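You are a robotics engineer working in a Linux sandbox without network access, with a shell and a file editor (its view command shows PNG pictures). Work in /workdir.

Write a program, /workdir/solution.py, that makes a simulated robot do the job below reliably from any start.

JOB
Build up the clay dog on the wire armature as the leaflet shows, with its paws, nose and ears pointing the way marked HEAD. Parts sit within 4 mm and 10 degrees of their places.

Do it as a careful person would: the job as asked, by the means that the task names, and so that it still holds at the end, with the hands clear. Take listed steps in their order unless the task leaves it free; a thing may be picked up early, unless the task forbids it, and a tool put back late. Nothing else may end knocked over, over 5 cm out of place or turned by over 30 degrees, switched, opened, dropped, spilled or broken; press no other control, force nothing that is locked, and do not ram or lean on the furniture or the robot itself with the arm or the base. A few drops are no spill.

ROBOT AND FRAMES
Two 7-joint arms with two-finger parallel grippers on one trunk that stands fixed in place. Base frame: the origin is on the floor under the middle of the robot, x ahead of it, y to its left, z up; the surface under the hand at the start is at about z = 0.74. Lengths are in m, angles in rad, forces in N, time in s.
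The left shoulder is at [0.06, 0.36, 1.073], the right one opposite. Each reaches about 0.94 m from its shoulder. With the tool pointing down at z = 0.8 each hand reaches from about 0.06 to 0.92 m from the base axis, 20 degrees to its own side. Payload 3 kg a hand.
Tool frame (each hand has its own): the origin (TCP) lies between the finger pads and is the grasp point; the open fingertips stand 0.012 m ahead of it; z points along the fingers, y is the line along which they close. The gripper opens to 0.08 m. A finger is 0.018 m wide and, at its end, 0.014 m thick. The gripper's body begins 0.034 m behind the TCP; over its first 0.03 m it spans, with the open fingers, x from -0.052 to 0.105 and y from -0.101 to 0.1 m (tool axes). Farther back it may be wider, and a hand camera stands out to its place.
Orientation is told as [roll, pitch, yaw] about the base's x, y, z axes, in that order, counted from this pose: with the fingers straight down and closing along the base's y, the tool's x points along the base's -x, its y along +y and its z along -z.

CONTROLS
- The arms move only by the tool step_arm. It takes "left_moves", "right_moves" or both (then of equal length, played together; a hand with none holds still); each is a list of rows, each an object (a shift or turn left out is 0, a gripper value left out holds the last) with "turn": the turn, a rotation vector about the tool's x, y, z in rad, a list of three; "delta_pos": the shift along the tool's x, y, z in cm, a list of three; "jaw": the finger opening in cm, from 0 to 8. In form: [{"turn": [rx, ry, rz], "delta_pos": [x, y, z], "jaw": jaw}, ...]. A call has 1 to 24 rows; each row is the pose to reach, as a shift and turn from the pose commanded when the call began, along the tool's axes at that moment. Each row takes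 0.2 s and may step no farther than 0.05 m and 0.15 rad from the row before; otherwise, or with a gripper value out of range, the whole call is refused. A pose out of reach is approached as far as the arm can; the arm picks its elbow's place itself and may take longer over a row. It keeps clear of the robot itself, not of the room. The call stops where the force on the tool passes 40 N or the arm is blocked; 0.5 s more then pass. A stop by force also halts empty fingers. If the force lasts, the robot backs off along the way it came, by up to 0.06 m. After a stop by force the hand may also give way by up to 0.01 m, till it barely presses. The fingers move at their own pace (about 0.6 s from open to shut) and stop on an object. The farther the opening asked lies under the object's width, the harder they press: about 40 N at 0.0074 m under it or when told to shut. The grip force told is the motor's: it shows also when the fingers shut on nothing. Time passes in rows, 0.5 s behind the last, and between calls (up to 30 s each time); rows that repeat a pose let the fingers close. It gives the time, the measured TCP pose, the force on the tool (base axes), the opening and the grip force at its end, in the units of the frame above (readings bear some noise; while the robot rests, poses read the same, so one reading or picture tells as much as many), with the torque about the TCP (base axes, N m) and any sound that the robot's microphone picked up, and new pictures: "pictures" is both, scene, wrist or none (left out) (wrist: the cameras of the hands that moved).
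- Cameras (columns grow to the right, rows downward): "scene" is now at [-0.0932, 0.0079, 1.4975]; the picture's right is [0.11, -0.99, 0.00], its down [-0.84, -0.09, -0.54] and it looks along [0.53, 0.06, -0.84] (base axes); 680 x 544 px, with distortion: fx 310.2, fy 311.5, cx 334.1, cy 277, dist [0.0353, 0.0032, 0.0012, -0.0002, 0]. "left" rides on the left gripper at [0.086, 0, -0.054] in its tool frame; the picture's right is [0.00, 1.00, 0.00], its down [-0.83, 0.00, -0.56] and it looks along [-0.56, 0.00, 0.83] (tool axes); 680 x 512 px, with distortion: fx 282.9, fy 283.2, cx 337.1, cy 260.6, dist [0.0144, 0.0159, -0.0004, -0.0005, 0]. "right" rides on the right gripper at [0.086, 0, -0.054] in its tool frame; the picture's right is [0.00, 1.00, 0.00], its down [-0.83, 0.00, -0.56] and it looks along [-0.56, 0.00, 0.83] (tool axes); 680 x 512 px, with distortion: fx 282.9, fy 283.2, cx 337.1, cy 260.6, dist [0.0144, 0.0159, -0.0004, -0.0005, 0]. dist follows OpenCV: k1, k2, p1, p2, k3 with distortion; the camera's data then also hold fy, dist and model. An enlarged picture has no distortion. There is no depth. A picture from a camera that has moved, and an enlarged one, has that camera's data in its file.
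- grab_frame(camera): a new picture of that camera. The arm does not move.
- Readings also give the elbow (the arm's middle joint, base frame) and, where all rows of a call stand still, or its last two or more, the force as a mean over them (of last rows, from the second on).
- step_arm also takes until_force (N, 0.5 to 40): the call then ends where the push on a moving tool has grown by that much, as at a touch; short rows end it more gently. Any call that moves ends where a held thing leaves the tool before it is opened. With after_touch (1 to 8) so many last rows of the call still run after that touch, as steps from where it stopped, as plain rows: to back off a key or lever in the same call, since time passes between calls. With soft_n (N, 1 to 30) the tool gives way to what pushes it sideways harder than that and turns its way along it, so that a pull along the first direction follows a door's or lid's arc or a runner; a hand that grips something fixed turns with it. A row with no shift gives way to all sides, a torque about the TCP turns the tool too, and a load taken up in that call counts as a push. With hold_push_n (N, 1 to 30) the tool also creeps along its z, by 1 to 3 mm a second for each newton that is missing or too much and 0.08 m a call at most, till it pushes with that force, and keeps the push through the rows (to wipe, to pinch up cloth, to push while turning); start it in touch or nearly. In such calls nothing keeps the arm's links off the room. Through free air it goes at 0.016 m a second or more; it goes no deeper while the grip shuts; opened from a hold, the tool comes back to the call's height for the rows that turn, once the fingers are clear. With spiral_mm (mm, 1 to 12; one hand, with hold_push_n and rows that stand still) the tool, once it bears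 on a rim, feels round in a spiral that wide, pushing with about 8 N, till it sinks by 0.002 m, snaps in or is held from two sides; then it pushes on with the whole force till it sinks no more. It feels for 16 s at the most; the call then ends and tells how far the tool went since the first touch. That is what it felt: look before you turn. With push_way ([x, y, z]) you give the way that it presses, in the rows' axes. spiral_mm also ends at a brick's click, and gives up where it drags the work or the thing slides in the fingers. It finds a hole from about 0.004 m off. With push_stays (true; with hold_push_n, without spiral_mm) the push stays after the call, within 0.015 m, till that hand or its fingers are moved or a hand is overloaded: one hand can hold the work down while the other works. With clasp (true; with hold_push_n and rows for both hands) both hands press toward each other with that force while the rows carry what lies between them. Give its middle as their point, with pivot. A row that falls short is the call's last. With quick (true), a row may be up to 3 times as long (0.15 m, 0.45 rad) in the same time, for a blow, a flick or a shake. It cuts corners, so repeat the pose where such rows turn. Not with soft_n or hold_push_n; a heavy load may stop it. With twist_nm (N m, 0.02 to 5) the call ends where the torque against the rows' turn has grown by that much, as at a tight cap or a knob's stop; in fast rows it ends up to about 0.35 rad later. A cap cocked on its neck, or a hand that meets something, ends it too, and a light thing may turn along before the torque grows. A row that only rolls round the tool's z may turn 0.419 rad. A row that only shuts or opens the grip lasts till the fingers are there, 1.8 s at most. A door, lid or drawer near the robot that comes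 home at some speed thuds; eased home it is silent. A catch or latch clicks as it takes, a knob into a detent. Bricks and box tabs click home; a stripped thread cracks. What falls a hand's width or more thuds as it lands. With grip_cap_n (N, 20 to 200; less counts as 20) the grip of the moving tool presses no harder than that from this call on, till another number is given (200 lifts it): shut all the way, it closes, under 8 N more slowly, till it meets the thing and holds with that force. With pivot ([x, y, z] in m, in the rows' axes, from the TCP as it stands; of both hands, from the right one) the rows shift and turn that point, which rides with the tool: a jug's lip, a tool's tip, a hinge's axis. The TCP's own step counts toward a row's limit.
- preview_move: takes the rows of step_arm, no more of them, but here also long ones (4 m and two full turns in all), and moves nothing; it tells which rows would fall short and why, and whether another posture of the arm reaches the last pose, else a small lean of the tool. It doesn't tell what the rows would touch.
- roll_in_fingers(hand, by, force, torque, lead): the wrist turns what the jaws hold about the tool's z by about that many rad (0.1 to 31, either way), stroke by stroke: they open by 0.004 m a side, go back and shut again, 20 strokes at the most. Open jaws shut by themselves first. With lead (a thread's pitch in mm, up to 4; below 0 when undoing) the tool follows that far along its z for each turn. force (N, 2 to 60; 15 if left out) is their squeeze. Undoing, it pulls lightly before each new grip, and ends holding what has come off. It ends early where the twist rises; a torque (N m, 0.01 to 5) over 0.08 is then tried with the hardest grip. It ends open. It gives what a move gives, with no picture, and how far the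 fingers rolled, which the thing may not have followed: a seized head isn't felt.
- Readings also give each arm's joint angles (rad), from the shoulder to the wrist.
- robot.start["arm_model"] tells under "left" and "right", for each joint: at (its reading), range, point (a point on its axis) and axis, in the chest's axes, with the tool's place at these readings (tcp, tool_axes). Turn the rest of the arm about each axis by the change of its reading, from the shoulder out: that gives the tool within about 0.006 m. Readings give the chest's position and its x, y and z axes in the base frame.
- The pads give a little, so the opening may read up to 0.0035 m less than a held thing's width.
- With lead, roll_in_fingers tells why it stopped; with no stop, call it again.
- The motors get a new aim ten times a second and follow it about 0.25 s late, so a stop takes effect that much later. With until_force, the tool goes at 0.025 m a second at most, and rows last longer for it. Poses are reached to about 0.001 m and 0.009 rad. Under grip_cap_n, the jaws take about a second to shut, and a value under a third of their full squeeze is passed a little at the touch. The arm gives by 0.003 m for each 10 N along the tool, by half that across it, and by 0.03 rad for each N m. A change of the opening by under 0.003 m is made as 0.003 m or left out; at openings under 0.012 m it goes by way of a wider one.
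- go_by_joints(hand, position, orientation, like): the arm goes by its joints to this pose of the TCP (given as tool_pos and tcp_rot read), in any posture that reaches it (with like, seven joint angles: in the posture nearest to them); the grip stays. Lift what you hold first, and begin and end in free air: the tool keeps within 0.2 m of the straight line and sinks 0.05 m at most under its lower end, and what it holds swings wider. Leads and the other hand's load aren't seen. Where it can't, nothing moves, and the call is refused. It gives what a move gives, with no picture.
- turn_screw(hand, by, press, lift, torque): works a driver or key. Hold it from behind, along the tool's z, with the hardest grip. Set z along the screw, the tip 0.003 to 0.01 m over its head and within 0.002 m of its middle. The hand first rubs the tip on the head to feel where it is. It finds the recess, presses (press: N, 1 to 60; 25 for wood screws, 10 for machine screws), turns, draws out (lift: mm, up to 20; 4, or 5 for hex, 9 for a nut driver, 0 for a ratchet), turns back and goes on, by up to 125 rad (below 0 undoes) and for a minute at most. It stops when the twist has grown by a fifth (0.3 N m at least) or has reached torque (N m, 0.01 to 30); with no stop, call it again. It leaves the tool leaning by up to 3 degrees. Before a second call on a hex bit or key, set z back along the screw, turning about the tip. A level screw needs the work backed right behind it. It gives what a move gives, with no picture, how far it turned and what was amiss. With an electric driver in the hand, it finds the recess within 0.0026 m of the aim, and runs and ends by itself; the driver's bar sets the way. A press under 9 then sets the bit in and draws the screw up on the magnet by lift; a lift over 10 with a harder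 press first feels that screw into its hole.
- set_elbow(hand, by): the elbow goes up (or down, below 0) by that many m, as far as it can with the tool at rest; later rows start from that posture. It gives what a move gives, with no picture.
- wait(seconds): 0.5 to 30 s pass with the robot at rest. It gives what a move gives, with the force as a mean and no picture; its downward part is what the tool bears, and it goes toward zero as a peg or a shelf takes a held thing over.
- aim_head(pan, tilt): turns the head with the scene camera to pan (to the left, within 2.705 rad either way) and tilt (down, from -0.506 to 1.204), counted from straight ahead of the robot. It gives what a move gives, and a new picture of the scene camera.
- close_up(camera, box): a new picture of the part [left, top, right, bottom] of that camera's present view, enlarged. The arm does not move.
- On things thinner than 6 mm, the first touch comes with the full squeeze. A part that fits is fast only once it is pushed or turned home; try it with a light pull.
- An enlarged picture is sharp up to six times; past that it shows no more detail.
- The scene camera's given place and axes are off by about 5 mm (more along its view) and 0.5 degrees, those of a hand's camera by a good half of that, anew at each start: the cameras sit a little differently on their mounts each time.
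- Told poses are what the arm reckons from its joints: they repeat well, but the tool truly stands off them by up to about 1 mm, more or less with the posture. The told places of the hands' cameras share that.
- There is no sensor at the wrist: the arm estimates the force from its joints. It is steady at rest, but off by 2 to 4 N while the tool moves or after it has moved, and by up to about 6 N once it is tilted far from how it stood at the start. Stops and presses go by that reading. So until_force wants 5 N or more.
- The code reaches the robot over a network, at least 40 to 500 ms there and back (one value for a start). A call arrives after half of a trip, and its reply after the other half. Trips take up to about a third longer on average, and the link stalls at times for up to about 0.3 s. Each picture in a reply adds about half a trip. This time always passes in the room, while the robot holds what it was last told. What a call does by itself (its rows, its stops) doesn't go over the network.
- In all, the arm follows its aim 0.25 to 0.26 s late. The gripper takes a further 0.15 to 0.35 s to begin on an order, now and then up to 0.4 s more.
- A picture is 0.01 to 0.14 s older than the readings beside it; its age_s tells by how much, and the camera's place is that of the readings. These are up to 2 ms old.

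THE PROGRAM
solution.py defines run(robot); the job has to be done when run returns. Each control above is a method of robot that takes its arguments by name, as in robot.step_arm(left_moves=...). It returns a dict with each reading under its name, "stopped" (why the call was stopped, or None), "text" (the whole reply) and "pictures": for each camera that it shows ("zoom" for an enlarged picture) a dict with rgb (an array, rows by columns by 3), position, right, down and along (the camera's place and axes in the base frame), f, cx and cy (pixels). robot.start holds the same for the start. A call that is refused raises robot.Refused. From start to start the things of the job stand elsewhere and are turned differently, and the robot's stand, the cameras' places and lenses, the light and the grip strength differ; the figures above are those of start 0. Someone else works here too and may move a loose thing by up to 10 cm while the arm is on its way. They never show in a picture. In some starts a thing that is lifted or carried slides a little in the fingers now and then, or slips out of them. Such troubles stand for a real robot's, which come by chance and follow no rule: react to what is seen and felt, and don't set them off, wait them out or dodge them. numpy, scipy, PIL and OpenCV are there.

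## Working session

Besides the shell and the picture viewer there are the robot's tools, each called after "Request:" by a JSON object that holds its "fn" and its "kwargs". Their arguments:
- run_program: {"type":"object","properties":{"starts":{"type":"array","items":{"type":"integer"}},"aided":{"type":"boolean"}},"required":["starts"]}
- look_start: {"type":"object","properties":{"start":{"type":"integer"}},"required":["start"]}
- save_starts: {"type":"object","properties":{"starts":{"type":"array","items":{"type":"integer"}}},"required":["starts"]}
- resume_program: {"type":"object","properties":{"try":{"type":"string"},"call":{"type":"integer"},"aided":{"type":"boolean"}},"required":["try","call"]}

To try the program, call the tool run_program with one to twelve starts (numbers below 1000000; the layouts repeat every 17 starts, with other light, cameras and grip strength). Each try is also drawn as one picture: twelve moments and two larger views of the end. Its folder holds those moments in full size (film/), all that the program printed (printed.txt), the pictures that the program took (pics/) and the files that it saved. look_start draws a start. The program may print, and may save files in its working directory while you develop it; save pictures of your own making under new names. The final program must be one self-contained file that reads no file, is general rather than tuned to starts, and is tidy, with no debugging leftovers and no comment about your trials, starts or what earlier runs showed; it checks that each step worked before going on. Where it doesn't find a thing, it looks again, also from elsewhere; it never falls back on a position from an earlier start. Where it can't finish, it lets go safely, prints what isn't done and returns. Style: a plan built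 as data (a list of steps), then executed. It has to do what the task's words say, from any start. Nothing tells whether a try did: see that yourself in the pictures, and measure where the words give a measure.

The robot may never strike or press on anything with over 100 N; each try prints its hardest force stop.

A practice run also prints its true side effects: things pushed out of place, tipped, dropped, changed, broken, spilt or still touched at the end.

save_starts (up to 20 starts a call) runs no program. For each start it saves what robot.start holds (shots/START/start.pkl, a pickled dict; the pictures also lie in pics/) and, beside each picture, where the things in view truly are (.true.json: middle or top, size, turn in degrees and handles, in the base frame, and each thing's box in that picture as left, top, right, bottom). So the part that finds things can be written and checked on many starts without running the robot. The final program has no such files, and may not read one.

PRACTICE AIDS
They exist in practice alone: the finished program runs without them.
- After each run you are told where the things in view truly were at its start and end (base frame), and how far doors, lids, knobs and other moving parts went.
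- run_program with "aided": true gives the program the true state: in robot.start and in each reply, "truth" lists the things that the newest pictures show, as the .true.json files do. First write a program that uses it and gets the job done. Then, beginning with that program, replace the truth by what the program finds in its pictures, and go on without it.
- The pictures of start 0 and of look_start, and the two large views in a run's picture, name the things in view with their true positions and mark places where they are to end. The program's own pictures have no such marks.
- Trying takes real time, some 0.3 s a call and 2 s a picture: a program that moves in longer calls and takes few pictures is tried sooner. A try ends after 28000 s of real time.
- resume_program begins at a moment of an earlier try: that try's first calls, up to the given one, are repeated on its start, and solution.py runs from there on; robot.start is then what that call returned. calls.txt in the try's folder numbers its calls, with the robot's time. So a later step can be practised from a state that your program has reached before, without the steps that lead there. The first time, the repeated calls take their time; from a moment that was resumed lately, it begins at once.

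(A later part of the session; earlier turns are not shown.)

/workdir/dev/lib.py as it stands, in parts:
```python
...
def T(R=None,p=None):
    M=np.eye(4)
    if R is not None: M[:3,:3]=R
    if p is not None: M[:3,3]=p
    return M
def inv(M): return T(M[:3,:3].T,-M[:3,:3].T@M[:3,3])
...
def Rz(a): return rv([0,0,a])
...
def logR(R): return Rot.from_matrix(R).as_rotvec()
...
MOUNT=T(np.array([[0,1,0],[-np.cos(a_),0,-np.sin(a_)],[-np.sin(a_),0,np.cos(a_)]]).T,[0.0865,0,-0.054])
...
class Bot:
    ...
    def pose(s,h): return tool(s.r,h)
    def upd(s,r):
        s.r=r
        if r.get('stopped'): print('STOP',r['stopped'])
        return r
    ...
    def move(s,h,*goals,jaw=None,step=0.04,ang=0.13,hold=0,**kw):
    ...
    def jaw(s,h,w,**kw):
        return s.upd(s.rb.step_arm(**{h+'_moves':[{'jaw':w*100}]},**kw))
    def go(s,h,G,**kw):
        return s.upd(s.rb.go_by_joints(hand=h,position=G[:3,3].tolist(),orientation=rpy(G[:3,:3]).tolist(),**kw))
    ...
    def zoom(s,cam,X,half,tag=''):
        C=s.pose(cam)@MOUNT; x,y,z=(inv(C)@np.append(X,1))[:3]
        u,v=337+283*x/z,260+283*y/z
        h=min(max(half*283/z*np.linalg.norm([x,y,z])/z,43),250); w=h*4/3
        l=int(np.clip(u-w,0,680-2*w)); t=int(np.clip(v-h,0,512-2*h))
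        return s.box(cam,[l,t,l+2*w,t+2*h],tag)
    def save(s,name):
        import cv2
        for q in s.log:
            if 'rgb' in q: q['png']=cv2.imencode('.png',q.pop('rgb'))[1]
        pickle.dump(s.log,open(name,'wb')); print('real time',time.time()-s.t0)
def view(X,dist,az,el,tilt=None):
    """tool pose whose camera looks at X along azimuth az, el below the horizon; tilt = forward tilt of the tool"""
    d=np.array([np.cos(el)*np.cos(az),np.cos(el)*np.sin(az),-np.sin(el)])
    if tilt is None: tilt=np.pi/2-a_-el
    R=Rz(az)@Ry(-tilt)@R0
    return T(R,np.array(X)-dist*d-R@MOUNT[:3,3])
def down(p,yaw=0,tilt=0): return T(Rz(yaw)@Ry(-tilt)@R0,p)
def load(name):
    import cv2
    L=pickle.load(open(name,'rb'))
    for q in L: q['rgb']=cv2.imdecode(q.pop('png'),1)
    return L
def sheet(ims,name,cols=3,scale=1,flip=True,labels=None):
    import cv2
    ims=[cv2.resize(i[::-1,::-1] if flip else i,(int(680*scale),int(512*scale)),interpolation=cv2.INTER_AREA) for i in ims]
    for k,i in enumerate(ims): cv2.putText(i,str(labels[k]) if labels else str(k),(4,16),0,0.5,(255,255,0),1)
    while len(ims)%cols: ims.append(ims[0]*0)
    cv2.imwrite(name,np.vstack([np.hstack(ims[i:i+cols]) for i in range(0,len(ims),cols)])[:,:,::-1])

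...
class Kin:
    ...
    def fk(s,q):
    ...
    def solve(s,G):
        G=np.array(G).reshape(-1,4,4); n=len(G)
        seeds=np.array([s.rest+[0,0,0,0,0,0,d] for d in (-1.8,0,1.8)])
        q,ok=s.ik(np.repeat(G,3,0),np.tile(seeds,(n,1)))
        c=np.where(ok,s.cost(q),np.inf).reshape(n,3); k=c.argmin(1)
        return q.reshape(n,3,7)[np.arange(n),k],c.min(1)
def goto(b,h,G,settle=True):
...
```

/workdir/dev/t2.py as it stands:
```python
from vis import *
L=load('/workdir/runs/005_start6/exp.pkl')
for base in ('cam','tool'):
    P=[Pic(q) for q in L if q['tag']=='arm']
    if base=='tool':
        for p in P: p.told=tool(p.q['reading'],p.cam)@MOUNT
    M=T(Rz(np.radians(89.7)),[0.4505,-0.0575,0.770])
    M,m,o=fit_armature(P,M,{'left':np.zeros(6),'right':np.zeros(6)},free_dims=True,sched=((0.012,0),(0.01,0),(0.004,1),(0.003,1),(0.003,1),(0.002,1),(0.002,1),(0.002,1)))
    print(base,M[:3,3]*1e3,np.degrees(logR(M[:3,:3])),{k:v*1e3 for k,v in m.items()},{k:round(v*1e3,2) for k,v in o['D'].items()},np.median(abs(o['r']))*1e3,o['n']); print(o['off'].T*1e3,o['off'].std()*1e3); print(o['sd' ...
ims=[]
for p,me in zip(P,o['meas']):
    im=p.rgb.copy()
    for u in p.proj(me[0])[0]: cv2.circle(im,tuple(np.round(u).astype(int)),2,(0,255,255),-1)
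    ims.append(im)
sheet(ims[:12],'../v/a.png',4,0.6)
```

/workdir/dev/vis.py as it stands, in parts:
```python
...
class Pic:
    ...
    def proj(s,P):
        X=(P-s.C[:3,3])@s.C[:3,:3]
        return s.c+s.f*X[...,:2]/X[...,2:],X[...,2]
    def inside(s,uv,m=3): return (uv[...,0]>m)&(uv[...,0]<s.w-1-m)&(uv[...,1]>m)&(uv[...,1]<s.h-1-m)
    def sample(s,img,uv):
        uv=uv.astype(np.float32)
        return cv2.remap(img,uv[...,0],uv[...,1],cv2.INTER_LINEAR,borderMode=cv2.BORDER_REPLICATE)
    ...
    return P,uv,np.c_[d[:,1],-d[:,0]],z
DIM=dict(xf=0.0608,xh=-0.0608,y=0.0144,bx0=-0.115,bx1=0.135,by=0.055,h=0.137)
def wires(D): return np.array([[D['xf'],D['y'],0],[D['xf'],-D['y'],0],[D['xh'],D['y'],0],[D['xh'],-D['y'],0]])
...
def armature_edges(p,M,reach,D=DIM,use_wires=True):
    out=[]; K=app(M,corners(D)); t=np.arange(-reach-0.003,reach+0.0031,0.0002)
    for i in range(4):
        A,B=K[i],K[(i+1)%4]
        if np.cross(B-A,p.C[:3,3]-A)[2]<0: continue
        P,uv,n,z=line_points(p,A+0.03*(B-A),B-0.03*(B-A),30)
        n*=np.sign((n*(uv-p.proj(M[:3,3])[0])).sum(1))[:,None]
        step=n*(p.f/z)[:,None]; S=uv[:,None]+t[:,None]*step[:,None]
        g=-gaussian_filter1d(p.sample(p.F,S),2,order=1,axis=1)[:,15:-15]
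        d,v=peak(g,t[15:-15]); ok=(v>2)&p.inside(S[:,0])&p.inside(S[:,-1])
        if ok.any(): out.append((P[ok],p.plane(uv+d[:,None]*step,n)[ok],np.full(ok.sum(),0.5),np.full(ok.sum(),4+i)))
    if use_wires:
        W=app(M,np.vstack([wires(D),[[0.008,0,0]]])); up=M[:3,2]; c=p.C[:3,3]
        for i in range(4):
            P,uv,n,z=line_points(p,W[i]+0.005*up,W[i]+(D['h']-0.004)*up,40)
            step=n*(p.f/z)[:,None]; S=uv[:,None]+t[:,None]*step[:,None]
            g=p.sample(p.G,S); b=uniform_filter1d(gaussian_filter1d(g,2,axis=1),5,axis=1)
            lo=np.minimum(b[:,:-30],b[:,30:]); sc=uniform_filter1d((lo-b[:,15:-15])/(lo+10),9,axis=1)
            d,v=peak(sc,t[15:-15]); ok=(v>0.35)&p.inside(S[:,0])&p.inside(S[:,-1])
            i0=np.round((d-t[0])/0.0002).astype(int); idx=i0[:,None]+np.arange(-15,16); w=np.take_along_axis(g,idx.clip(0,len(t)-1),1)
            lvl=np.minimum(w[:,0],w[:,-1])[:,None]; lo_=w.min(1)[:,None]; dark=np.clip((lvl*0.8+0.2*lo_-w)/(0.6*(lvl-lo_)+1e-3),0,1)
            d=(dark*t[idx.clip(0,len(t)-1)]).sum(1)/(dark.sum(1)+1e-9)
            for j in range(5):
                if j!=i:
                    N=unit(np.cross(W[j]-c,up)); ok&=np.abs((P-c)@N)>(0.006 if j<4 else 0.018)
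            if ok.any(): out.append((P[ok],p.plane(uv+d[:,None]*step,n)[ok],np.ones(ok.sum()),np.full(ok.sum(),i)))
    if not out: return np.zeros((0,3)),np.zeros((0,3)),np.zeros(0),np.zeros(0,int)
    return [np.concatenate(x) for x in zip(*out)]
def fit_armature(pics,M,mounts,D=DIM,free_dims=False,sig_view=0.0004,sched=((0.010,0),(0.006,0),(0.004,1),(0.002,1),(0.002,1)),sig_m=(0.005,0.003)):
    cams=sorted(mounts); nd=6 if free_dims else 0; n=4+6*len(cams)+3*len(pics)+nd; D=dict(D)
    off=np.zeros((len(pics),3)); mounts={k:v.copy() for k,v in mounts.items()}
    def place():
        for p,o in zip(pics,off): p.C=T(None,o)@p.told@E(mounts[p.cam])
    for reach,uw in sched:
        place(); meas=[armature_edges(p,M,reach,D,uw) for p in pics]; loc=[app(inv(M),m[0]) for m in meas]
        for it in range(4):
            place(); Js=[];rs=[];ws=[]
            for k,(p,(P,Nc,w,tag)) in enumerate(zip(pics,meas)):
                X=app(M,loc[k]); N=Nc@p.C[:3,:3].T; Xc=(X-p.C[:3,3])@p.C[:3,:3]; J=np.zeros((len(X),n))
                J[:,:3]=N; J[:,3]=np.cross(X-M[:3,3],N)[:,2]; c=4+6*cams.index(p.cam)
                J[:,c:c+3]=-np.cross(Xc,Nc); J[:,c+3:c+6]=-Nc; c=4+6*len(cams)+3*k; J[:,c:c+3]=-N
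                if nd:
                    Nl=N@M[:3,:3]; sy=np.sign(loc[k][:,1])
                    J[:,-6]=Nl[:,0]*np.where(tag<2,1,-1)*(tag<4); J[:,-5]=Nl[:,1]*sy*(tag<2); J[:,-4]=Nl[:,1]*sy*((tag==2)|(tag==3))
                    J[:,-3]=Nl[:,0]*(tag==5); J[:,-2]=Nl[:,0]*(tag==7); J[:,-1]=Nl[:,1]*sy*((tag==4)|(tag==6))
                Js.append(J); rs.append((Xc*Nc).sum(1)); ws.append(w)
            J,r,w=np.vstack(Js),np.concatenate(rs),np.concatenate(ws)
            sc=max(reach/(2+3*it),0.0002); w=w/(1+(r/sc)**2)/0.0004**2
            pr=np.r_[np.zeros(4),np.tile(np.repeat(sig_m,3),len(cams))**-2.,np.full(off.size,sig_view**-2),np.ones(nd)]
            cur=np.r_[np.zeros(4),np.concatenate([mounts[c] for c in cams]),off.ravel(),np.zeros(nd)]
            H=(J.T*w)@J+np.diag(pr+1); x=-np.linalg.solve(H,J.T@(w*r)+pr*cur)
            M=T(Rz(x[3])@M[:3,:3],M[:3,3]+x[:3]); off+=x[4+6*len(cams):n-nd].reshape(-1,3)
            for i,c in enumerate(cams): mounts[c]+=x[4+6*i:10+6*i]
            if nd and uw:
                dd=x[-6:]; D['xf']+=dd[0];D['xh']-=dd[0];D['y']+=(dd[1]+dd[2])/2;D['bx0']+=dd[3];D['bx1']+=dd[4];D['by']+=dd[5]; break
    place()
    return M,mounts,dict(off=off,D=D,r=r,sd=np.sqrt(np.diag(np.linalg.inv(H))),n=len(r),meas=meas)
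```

View /workdir/v/a.png

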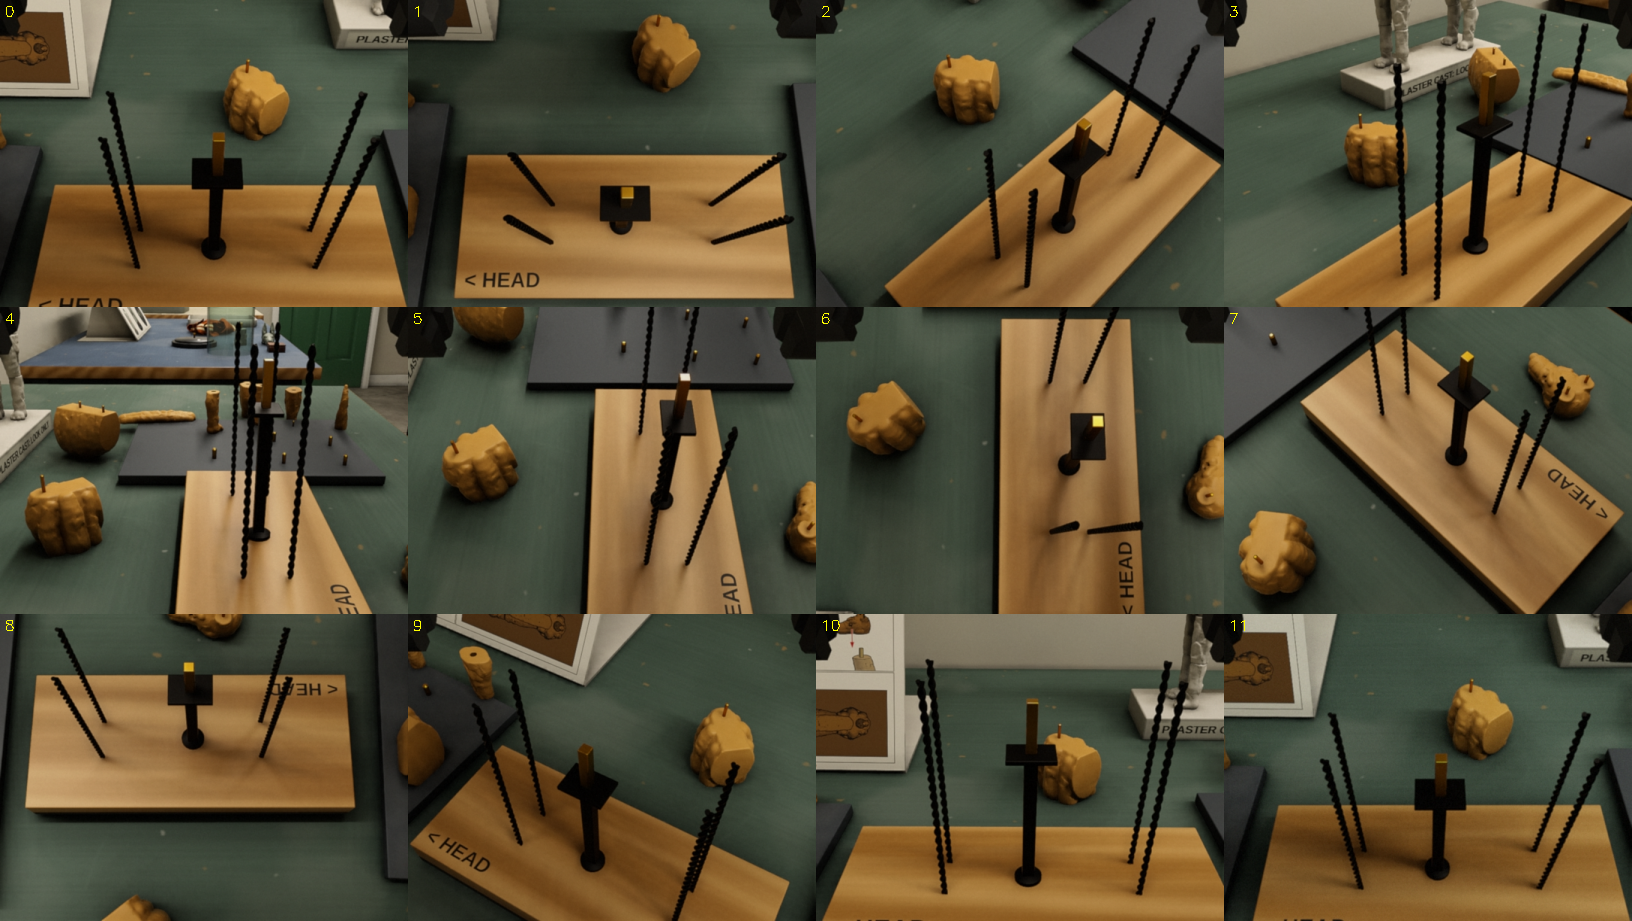

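```bash
cd /workdir/dev; python3 - <<'EOF'
s=open('vis.py').read()
s=s.replace("DIM=dict(xf=0.0608,xh=-0.0608,y=0.0144,bx0=-0.115,bx1=0.135,by=0.055,h=0.137)","DIM=dict(xf=0.055,xh=-0.068,y=0.0145,bx0=-0.125,bx1=0.125,by=0.055,h=0.139)")
s=s.replace("[[0.008,0,0]]","[[0.002,0,0]]")
s=s.replace("                if nd:\n","                if nd and uw:\n")
open('vis.py','w').write(s)
EOF
sed -i 's/\[0.4505,-0.0575,0.770\]/[0.4505,-0.05,0.768]/' t2.py; python3 t2.py
```

```text
cam [450.85 -49.49 768.29] [ 0.    0.   89.95] {'left': array([ 2.85, -3.96, -2.22,  1.48,  0.51,  6.74]), 'right': array([-4.03,  3.82,  2.25, -0.83,  1.61,  7.01])} {'xf': np.float64(53.82), 'xh': np.float64(-66.82), 'y': np.float64(14.22), 'bx0': np.float64(-123.19), 'bx1': np.float64(122.95), 'by': np.float64(54.3), 'h': 139.0} 0.09049959923021489 3987
[[ 0.5   0.24  0.47  0.58  0.54  0.3  -0.04  0.33  0.47  0.53  0.4  -0.29 -0.69 -0.07 -0.08 -0.41 -0.37 -0.74 -0.94 -0.51 -0.22]
 [-0.52 -0.42  0.06  0.18 -0.15  1.15 -0.46  0.15  0.21 -0.57  0.06 -0.16 -0.28  0.2   0.25 -0.03 -0.05  0.29  0.39 -0.07 -0.23]
 [ 0.76  0.96  0.42  0.01  0.15 -3.58  0.22  0.34  0.1   0.57  0.3   0.01  0.38  0.13 -0.16 -0.1   0.47 -0.25 -0.69  0.07 -0.1 ]] 0.6130744535394309
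[0.19 0.12 0.38 0.57 0.52 0.41 0.54 0.19 0.28 1.2  0.49 0.4  0.55 0.19 0.27 1.19]
tool [450.8  -49.37 768.22] [ 0.   0.  89.9] {'left': array([ 2.56, -4.27, -1.19,  1.23,  0.73,  6.43]), 'right': array([-5.15,  3.85,  3.14, -0.91,  2.18,  6.78])} {'xf': np.float64(53.84), 'xh': np.float64(-66.84), 'y': np.float64(14.23), 'bx0': np.float64(-123.37), 'bx1': np.float64(122.92), 'by': np.float64(54.35), 'h': 139.0} 0.08876432959498831 3986
[[-0.15 -0.32 -0.07  0.02  0.46  0.18 -0.09 -0.26 -0.44 -0.45  0.15 -0.02 -0.09  0.15  0.23  0.26 -0.1  -0.11  0.31  0.09  0.26]
 [-0.23 -0.2  -0.59 -0.09 -0.12  0.99 -0.53 -0.63 -0.33  0.09 -0.48  0.02  0.14  0.28  0.23 -0.03 -0.17  0.39  0.45  0.68  0.14]
 [ 0.65  0.82  0.74 -0.02 -0.03 -3.7   0.11  0.39 -0.12  0.55  0.34  0.19  0.48  0.35 -0.14  0.    0.58 -0.23 -0.77 -0.36  0.17]] 0.592603854985267
[0.19 0.12 0.38 0.57 0.52 0.41 0.54 0.19 0.28 1.2  0.49 0.4  0.55 0.19 0.27 1.19]
```

```bash
cd /workdir/dev; sed -i 's/free_dims=True/free_dims=False/' t2.py; python3 t2.py
```

```text
cam [450.09 -49.82 767.97] [ 0.    0.   89.97] {'left': array([ 0.25, -3.11, -3.28,  1.21, -0.32,  0.71]), 'right': array([-4.76,  3.68,  2.2 , -0.81,  1.24,  1.29])} {'xf': 55.0, 'xh': -68.0, 'y': 14.5, 'bx0': -125.0, 'bx1': 125.0, 'by': 55.0, 'h': 139.0} 0.09132450915480539 4065
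[[ 0.4   0.43  0.3   0.27  0.55  0.18  0.17  0.32  0.78  0.51  0.35 -0.39 -0.49 -0.17 -0.14 -0.38 -0.33 -0.67 -0.7  -0.56 -0.4 ]
 [-0.49 -0.43  0.25  0.54 -0.05 -0.07  0.12  0.25  0.25 -0.53  0.   -0.17 -0.3   0.09  0.17  0.06  0.1   0.18  0.34 -0.06 -0.25]
 [ 0.31 -0.04  0.15 -0.05 -0.04 -0.43  0.1  -0.06  0.04  0.17  0.15  0.02 -0.3   0.24  0.04 -0.27 -0.05  0.03 -0.19  0.07  0.1 ]] 0.3169581965817919
[0.11 0.11 0.35 0.65 0.52 0.46 0.61 0.2  0.28 0.33 0.52 0.46 0.62 0.2  0.28 0.34]
tool [450.07 -49.73 767.93] [ 0.    0.   89.91] {'left': array([ 0.44, -3.56, -1.78,  1.01,  0.07,  0.56]), 'right': array([-5.92,  3.75,  3.37, -0.9 ,  1.8 ,  1.28])} {'xf': 55.0, 'xh': -68.0, 'y': 14.5, 'bx0': -125.0, 'bx1': 125.0, 'by': 55.0, 'h': 139.0} 0.09487887047419583 4065
[[-0.25 -0.16 -0.22 -0.26  0.5   0.12  0.1  -0.16 -0.08 -0.4   0.07 -0.15  0.11  0.04  0.15  0.21 -0.05 -0.18  0.6   0.    0.02]
 [-0.25 -0.23 -0.46  0.2   0.03 -0.02 -0.1  -0.49 -0.32  0.16 -0.57 -0.02  0.11  0.1   0.22  0.19 -0.09  0.4   0.37  0.68  0.09]
 [ 0.22 -0.22  0.35 -0.09 -0.14 -0.5  -0.21  0.13 -0.11  0.1   0.2   0.21 -0.19  0.53  0.   -0.23  0.18 -0.1  -0.23 -0.31  0.39]] 0.26723822612621967
[0.11 0.11 0.35 0.66 0.52 0.46 0.62 0.2  0.28 0.34 0.52 0.46 0.62 0.2  0.28 0.34]
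```

View /workdir/v/a.png

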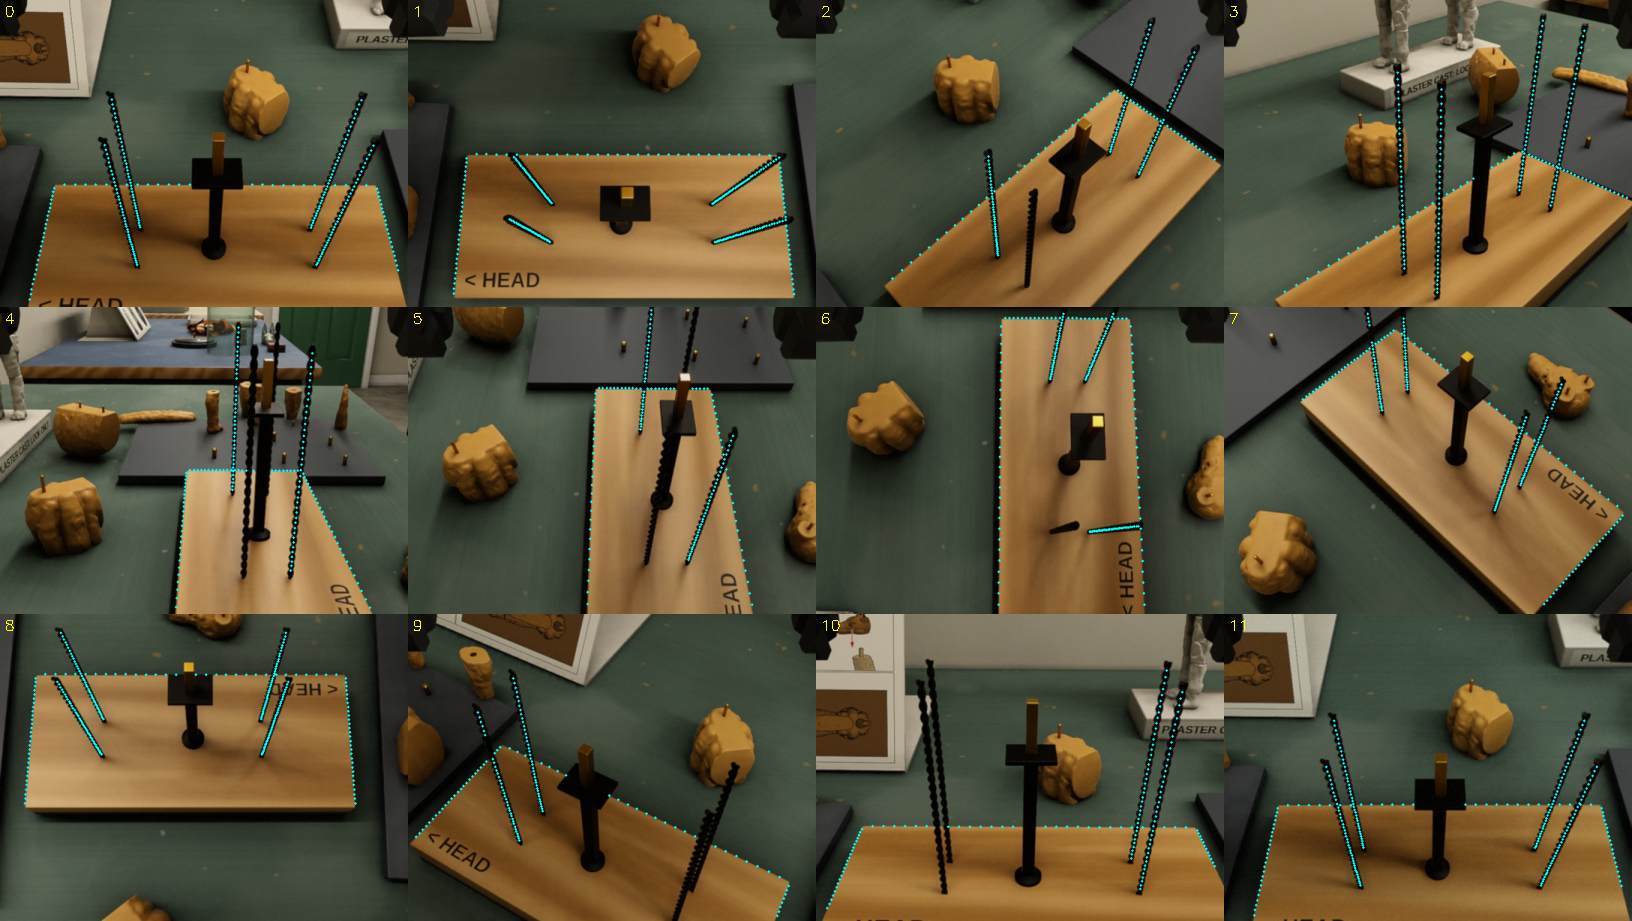

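```bash
cd /workdir; cat >> dev/lib.py <<'EOF'
def hand_boxes(w):
    B=[((-0.021,-0.102,-0.125),(0.021,0.102,-0.033)),((-0.052,-0.016,-0.078),(-0.03,0.016,-0.042)),((0.068,-0.014,-0.081),(0.106,0.014,-0.046)),((0.02,-0.006,-0.095),(0.08,0.006,-0.066))]
    for s in (1,-1):
        for x,a,b,z0,z1 in ((0.009,0,0.015,-0.008,0.012),(0.0105,0.004,0.027,-0.034,-0.008)):
            y=sorted([s*(w/2+a),s*(w/2+b)]); B.append(((-x,y[0],z0),(x,y[1],z1)))
    return np.array(B)
def clearance(G,w,P):
    Q=(P-G[:3,3])@G[:3,:3]; B=hand_boxes(w)
    return np.linalg.norm(np.maximum(np.maximum(B[:,None,0]-Q,Q-B[:,None,1]),0),axis=2).min()
def truth_cloud(t):
    g=np.stack(np.meshgrid(*[np.linspace(-.5,.5,7)]*3),-1).reshape(-1,3)*t['size']
    return g@Rz(np.radians(t['yaw'])).T+t['centre']
def truth_frame(t): return T(Rz(np.radians(t['yaw']+180)),np.array(t['centre'])-[0,0,t['size'][2]/2])
EOF
cat > dev/scan.py <<'EOF'
from lib import *
D=np.radians
# grip point in the part frame (bbox-centred in x, y; z from its foot), closing yaw, opening
GR={'A':{'front paw':(-.004,.046,90,.04),'hind paw':(-.004,.048,90,.04),'upper foreleg':(0,.043,90,.045),'thigh':(0,.045,90,.045),'breast':(0,.046,90,.075),'rump':(0,.042,90,.075),
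 'ribcage':(0,.042,90,.072),'back strip':(.012,.014,90,.05),'neck':(.002,.040,90,.055),'tail':(.002,.032,90,.04),'head':(-.016,.022,90,.06),'ear':(0,.016,90,.04)},
 'B':{'front paw':(-.004,.046,0,.04),'hind paw':(-.006,.048,0,.05),'upper foreleg':(0,.043,0,.05),'thigh':(0,.045,0,.062),'breast':(0,.046,0,.08),'rump':(0,.042,0,.078),
 'ribcage':(-.016,.046,90,.072),'back strip':(-.014,.014,90,.05),'neck':(.004,.042,0,.06),'tail':(.002,.030,0,.045),'head':(.010,.016,90,.05),'ear':(0,.016,0,.04)}}
def scan(robot,mode,names,skip=0):
    b=Bot(robot); tr=robot.start['truth']; b.kin={k:Kin(robot.start,k) for k in ('left','right')}
    park={'left':down([0.3,0.6,1.12],0),'right':down([0.3,-0.6,1.12],0)}
    for h in park: goto(b,h,park[h])
    for nm in names:
        x,z,cy,op=GR[mode][nm]; best=None
        for t in tr:
            if t['name']!='clay '+nm or t['tilt']>1: continue
            others=np.vstack([truth_cloud(u) for u in tr if u is not t]); F=truth_frame(t)
            for h in park:
                for fl in (0,180):
                    G=down((F@[x,0,z,1])[:3],D(t['yaw']+cy+90+fl)); q,c=b.kin[h].solve([G,T(None,[0,0,.2])@G])
                    cl=clearance(G,op,others); s=c.max()+(100 if cl<0.003 else 0)-min(cl,.02)*100+(50 if G[0,3]>0.64 else 0)
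                    if best is None or s<best[0]: best=(s,t,h,G,cl)
        s,t,h,G,cl=best; print(nm,h,round(s,1),round(cl,4))
        if s>90: continue
        o='left' if h=='right' else 'right'; sg=1 if h=='left' else -1; c=np.array(t['centre']); half=max(t['size'])*0.62
        meta=dict(name=nm,truth=t,mode=mode)
        n=0
        for az,el in [(a,e) for e,A in ((50,(-135,-90,-45,0,45,90,135,180)),(80,(-90,0,90,180))) for a in A]:
            if mode=='B': az+=22; el-=12
            V=view(c,0.26,D(az),D(el),tilt=D(np.clip(56-el,-15,8)))
            if V[2,3]<0.925: V=view(c,0.26+(0.925-V[2,3])/np.sin(D(el)),D(az),D(el),tilt=D(np.clip(56-el,-15,8)))
            cam=(V@MOUNT)[:3,3]
            if max(V[0,3],cam[0])>0.64 or b.kin[h].solve(V)[1][0]>6: continue
            if goto(b,h,V) is None: continue
            b.zoom(h,c,half,dict(meta,kind='table'))
        goto(b,h,T(None,[0,0,.17])@G)
        b.move(h,T(None,[0,0,.05])@G,jaw=op); b.move(h,G,step=0.015,hold=1,until_force=10)
        r=b.jaw(h,0,grip_cap_n=20); r=b.upd(robot.wait(seconds=1)); w=r[h+'_grip_width']; print('  grip',w,r[h+'_grip_force'])
        Gm=b.pose(h); rel=inv(Gm)@truth_frame(t)
        b.move(h,T(None,[0,0,.02])@G,T(None,[0,0,.2])@G,step=0.02)
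        S=np.array([0.43,0,1.10]); cen=(rel@[0,0,t['size'][2]/2,1])[:3]
        for el,stp in ((0,20),(-42,36)):
            first=True
            q,_=b.kin[h].solve(down(S,0)); q=q[0]; y0=q[6]
            for q7 in np.arange(-3.5,1.95,D(stp)):
                q[6]=q7; H=b.kin[h].fk(q)[0][0]
                b.go(h,H,like=q.tolist())
                if first: goto(b,o,view(S-[0,0,cen[2]],0.235,D(90*sg),D(el))); first=False
                b.upd(robot.wait(seconds=0.5))
                b.zoom(o,(b.pose(h)@np.append(cen,1))[:3],half,dict(meta,kind='hand',hand=h,rel=rel,el=el))
        goto(b,o,park[o]); print('  grip after',b.r[h+'_grip_width'])
        goto(b,h,T(None,[0,0,.2])@G); b.move(h,T(None,[0,0,.02])@G); b.move(h,T(None,[0,0,.0005])@G,step=0.01,until_force=6,hold=1)
        b.jaw(h,op); b.move(h,T(None,[0,0,.2])@G); goto(b,h,park[h])
    b.save('exp.pkl')
EOF
cat > solution.py <<'EOF'
import sys; sys.path.insert(0,'/workdir/dev')
from scan import *
def run(robot):
    scan(robot,'A',['front paw','ear','breast'])
EOF
```

```text
(no output)
```

Request:
{"fn": "run_program", "kwargs": {"starts": [6], "aided": true}}

```text
start 6: the program ran to its end; ended at 339 s after 244 calls; force stops 0; side effects: none; picture: runs/006_start6/film.png
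truly, at the start (base frame, m): clay front paw middle [0.228, -0.145, 0.766], turned -37.0 degrees; clay front paw middle [0.315, 0.356, 0.766], turned -8.0 degrees; clay hind paw middle [0.477, -0.347, 0.779], turned 63.0 degrees; clay hind paw middle [0.412, -0.385, 0.779], turned -33.0 degrees; clay upper foreleg middle [0.557, 0.138, 0.776], turned -94.0 degrees; clay upper foreleg middle [0.233, 0.063, 0.764], turned 54.0 degrees; clay thigh middle [0.36, -0.434, 0.765], turned 75.0 degrees; clay thigh middle [0.423, -0.466, 0.765], turned -94.0 degrees; clay breast middle [0.458, 0.149, 0.788], turned -92.0 degrees; clay rump middle [0.601, -0.086, 0.771], turned 38.0 degrees; clay ribcage middle [0.622, -0.288, 0.773], turned 147.0 degrees; clay back strip middle [0.553, -0.401, 0.76], turned 8.0 degrees; clay neck middle [0.42, 0.285, 0.782], turned -73.0 degrees; clay tail middle [0.307, -0.365, 0.782], turned 77.0 degrees; clay head middle [0.328, -0.041, 0.759], turned 79.0 degrees; clay ear middle [0.493, 0.266, 0.767], turned -9.0 degrees
truly, at the end (base frame, m): clay front paw middle [0.228, -0.145, 0.766], turned -37.0 degrees; clay front paw middle [0.315, 0.355, 0.766], turned -8.0 degrees; clay hind paw middle [0.477, -0.347, 0.779], turned 63.0 degrees; clay hind paw middle [0.412, -0.385, 0.779], turned -33.0 degrees; clay upper foreleg middle [0.557, 0.138, 0.776], turned -94.0 degrees; clay upper foreleg middle [0.233, 0.063, 0.764], turned 54.0 degrees; clay thigh middle [0.36, -0.434, 0.765], turned 75.0 degrees; clay thigh middle [0.423, -0.466, 0.765], turned -94.0 degrees; clay breast middle [0.458, 0.15, 0.788], turned -93.0 degrees; clay rump middle [0.601, -0.086, 0.771], turned 38.0 degrees; clay ribcage middle [0.622, -0.288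, 0.773], turned 147.0 degrees; clay back strip middle [0.553, -0.401, 0.76], turned 8.0 degrees; clay neck middle [0.42, 0.285, 0.782], turned -73.0 degrees; clay tail middle [0.307, -0.365, 0.782], turned 77.0 degrees; clay head middle [0.328, -0.041, 0.759], turned 79.0 degrees; clay ear middle [0.493, 0.266, 0.767], turned -9.0 degrees
front paw right -1.3 0.026
refused it found no way there; nothing moved
refused it found no way there; nothing moved
refused it found no way there; nothing moved
  grip 0.0161 19.1
  grip after 0.0161
ear right 100.6 0.0
breast right -1.7 0.024
  grip 0.0494 19.2
  grip after 0.0494
real time 328.5815942287445
```

```bash
cd /workdir; python3 -c "
import sys; sys.path.insert(0,'dev')
from lib import *
L=load('runs/006_start6/exp.pkl'); print(len(L))
sheet([q['rgb'] for q in L[::2]],'v/a.png',7,0.36)
"
```

```text
65
```

View /workdir/v/a.png

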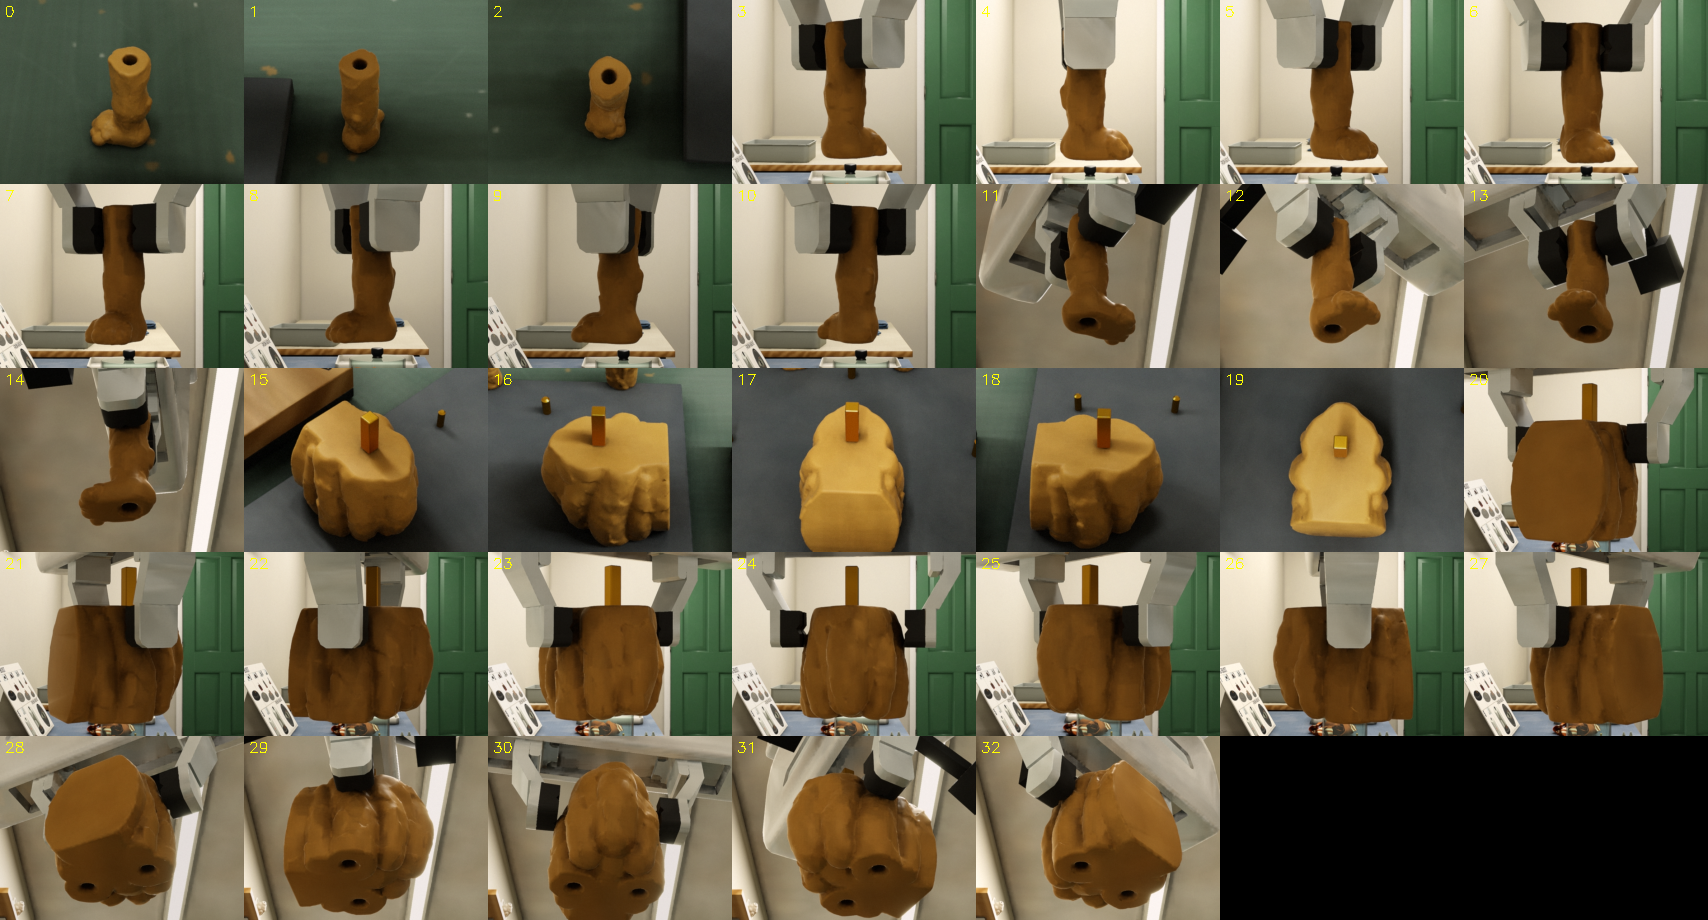

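```bash
cd /workdir; cat >> dev/vis.py <<'EOF'
def find_board(p,z=0.768):
    xs,ys=np.arange(0.2,0.85,0.003),np.arange(-0.5,0.5,0.003)
    P=np.stack(np.meshgrid(xs,ys,indexing='ij')+(np.full((len(xs),len(ys)),z),),-1)
    m=(p.sample(p.F,p.proj(P)[0])>0).astype(np.float32); best=(-9,)
    g=np.stack(np.meshgrid(*[np.arange(-55,56)*0.003]*2,indexing='ij'),-1)
    for a in np.radians(np.arange(0,180,3)):
        l=np.abs(g@Rz(a)[:2,:2]); d=np.maximum(l[...,0]-0.125,l[...,1]-0.055)
        k=(d<0)/(d<0).sum()-0.5*((d>0)&(d<0.015))/((d>0)&(d<0.015)).sum()
        s=cv2.filter2D(m,-1,k.astype(np.float32),borderType=cv2.BORDER_CONSTANT); i=np.unravel_index(s.argmax(),s.shape)
        if s[i]>best[0]: best=(s[i],T(Rz(a),P[i]))
    return best
EOF
cat > dev/t3.py <<'EOF'
from vis import *
for i in range(17):
    st=pickle.load(open(f'/workdir/shots/{i}/start.pkl','rb')); q=dict(st['pictures']['scene'],cam='scene'); p=Pic(q)
    s,M=find_board(p); print(i,round(s,2),M[:3,3]*1e3,np.degrees(logR(M[:3,:3])[2]))
EOF
cd dev; python3 t3.py
```

```text
0 0.77 [503.  -2. 768.] 89.99999999999999
1 0.75 [485.   1. 768.] 89.99999999999999
2 0.77 [485.  49. 768.] 89.99999999999999
3 0.79 [248. 172. 768.] 92.99999999999999
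4 0.82 [485.   7. 768.] 89.99999999999999
5 0.8 [248. 265. 768.] 87.0
6 0.79 [434. -47. 768.] 89.99999999999999
7 0.74 [455. 112. 768.] 89.99999999999999
8 0.75 [509.  37. 768.] 89.99999999999999
9 0.74 [539.  37. 768.] 89.99999999999999
10 0.79 [248. 196. 768.] 87.0
11 0.77 [251. 226. 768.] 87.0
12 0.77 [251. 199. 768.] 87.0
13 0.75 [503.  85. 768.] 89.99999999999999
14 0.82 [251. 106. 768.] 89.99999999999999
15 0.88 [ 254. -212.  768.] 89.99999999999999
16 0.82 [ 248. -179.  768.] 92.99999999999999
```

Request:
{"fn": "save_starts", "kwargs": {"starts": [23,27,40,44]}}

```text
shots/23: start.pkl, pics/000_scene.true.json, pics/000_right.true.json, pics/000_left.true.json
shots/27: start.pkl, pics/000_scene.true.json, pics/000_right.true.json, pics/000_left.true.json
shots/40: start.pkl, pics/000_scene.true.json, pics/000_right.true.json, pics/000_left.true.json
shots/44: start.pkl, pics/000_scene.true.json, pics/000_right.true.json, pics/000_left.true.json
```

```bash
cd /workdir/dev; cat > t4.py <<'EOF'
from vis import *
ims=[]
for i in list(range(17))+[23,27,40,44]:
    st=pickle.load(open(f'/workdir/shots/{i}/start.pkl','rb')); line=f'{i} {st["pictures"]["scene"]["f"]} '
    for c in ('scene','left','right'):
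        p=Pic(dict(st['pictures'][c],cam=c)); tr=json.load(open(f'/workdir/shots/{i}/pics/000_{c}.true.json'))['things']
        f=cv2.GaussianBlur(p.rgb.astype(np.float32),(0,0),1)
        uv=p.proj(np.array([t['centre'] for t in tr]))[0]; uv=uv[p.inside(uv)]
        clay=np.median(f[uv[:,1].astype(int),uv[:,0].astype(int)],0)
        g=np.stack(np.meshgrid(np.arange(.3,.75,.01),np.arange(-.55,.55,.01),[0.74]),-1).reshape(-1,3); uv=p.proj(g)[0]; uv=uv[p.inside(uv)]
        px=f[uv[:,1].astype(int),uv[:,0].astype(int)]; gr=px[:,1]/(px[:,0]+px[:,2]+1); tab=np.median(px[gr>np.percentile(gr,70)],0)
        line+=f'| {clay.astype(int)} {tab.astype(int)} {np.log(clay[0]/clay[2]):.2f} {np.log(tab[0]/tab[2]):.2f}'
        if c=='scene' and i in (3,15,9,4): ims+=[p.rgb,cv2.applyColorMap(np.clip((np.log((f[...,0]+3)/(f[...,2]+3))+0.5)*100,0,255).astype(np.uint8),cv2.COLORMAP_TURBO)[...,::-1]]
    print(line)
sheet(ims,'../v/a.png',4,0.6,flip=False)
EOF
python3 t4.py
```

```text
0 310.2 | [84 51 22] [33 39 31] 1.31 0.05| [125  81  31] [36 43 33] 1.38 0.08| [159 108  45] [39 47 39] 1.25 -0.01
1 300.5 | [75 51 21] [33 36 24] 1.26 0.28| [143  91  31] [35 42 29] 1.51 0.21| [113  69  21] [40 46 32] 1.69 0.23
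2 295.2 | [101  67  25] [33 41 32] 1.40 0.03| [63 40 15] [41 49 36] 1.42 0.12| [98 66 28] [44 53 40] 1.25 0.09
3 324.9 | [128  85  37] [34 39 29] 1.23 0.14| [143  92  34] [36 41 31] 1.42 0.14| [139  88  31] [48 54 42] 1.50 0.14
4 299.1 | [100  76  37] [41 53 44] 0.98 -0.08| [117  81  28] [44 57 45] 1.41 -0.02| [177 133  56] [61 82 71] 1.15 -0.15
5 288.1 | [80 52 19] [28 34 25] 1.41 0.12| [81 47 13] [26 30 21] 1.83 0.20| [103  60  15] [31 35 24] 1.87 0.24
6 299.5 | [79 53 20] [41 51 40] 1.34 0.02| [127  85  30] [36 43 32] 1.45 0.11| [145 101  37] [47 59 48] 1.36 -0.01
7 251.2 | [79 51 20] [30 38 29] 1.34 0.04| [93 60 19] [35 44 32] 1.54 0.10| [78 51 18] [49 59 46] 1.48 0.06
8 280.2 | [45 38 20] [35 40 28] 0.80 0.22| [178 122  48] [54 63 47] 1.32 0.14| [179 117  40] [65 75 58] 1.49 0.13
9 324.0 | [38 38 23] [31 37 26] 0.49 0.17| [91 57 18] [35 43 31] 1.58 0.12| [114  70  21] [43 49 35] 1.70 0.20
10 265.7 | [101  65  27] [33 39 29] 1.31 0.14| [96 59 18] [39 47 36] 1.67 0.07| [148 105  45] [39 48 38] 1.19 0.02
11 276.7 | [79 50 19] [44 52 40] 1.42 0.08| [114  71  21] [37 43 32] 1.66 0.13| [167 111  39] [64 74 60] 1.44 0.05
12 272.3 | [99 67 29] [31 38 28] 1.23 0.08| [149 102  37] [55 67 51] 1.37 0.07| [171 120  46] [60 72 57] 1.31 0.06
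13 272.1 | [91 58 25] [42 47 36] 1.28 0.16| [86 58 22] [41 51 40] 1.35 0.02| [117  70  22] [50 56 42] 1.67 0.18
14 257.4 | [40 35 17] [29 34 26] 0.81 0.09| [90 55 23] [38 47 37] 1.36 0.01| [157 105  38] [49 59 46] 1.42 0.06
15 315.6 | [90 51 21] [59 61 42] 1.46 0.35| [109  65  17] [58 64 47] 1.86 0.21| [219 163  65] [72 84 65] 1.21 0.10
16 258.5 | [91 59 24] [39 43 29] 1.33 0.29| [154  99  33] [50 57 40] 1.54 0.21| [164 114  41] [49 57 41] 1.39 0.19
23 285.3 | [84 55 21] [24 30 25] 1.37 -0.06| [138  94  38] [32 40 33] 1.28 -0.05| [132  89  35] [32 40 33] 1.31 -0.04
27 304.4 | [118  80  31] [44 55 42] 1.31 0.06| [114  73  25] [52 63 48] 1.50 0.08| [163 123  51] [62 77 62] 1.16 0.01
40 265.5 | [99 62 25] [31 35 26] 1.35 0.18| [135  88  33] [32 38 28] 1.39 0.13| [156  96  32] [51 56 42] 1.58 0.19
44 345.7 | [78 49 15] [33 39 28] 1.62 0.15| [87 55 17] [35 43 33] 1.60 0.05| [162 110  40] [55 65 52] 1.40 0.05
```

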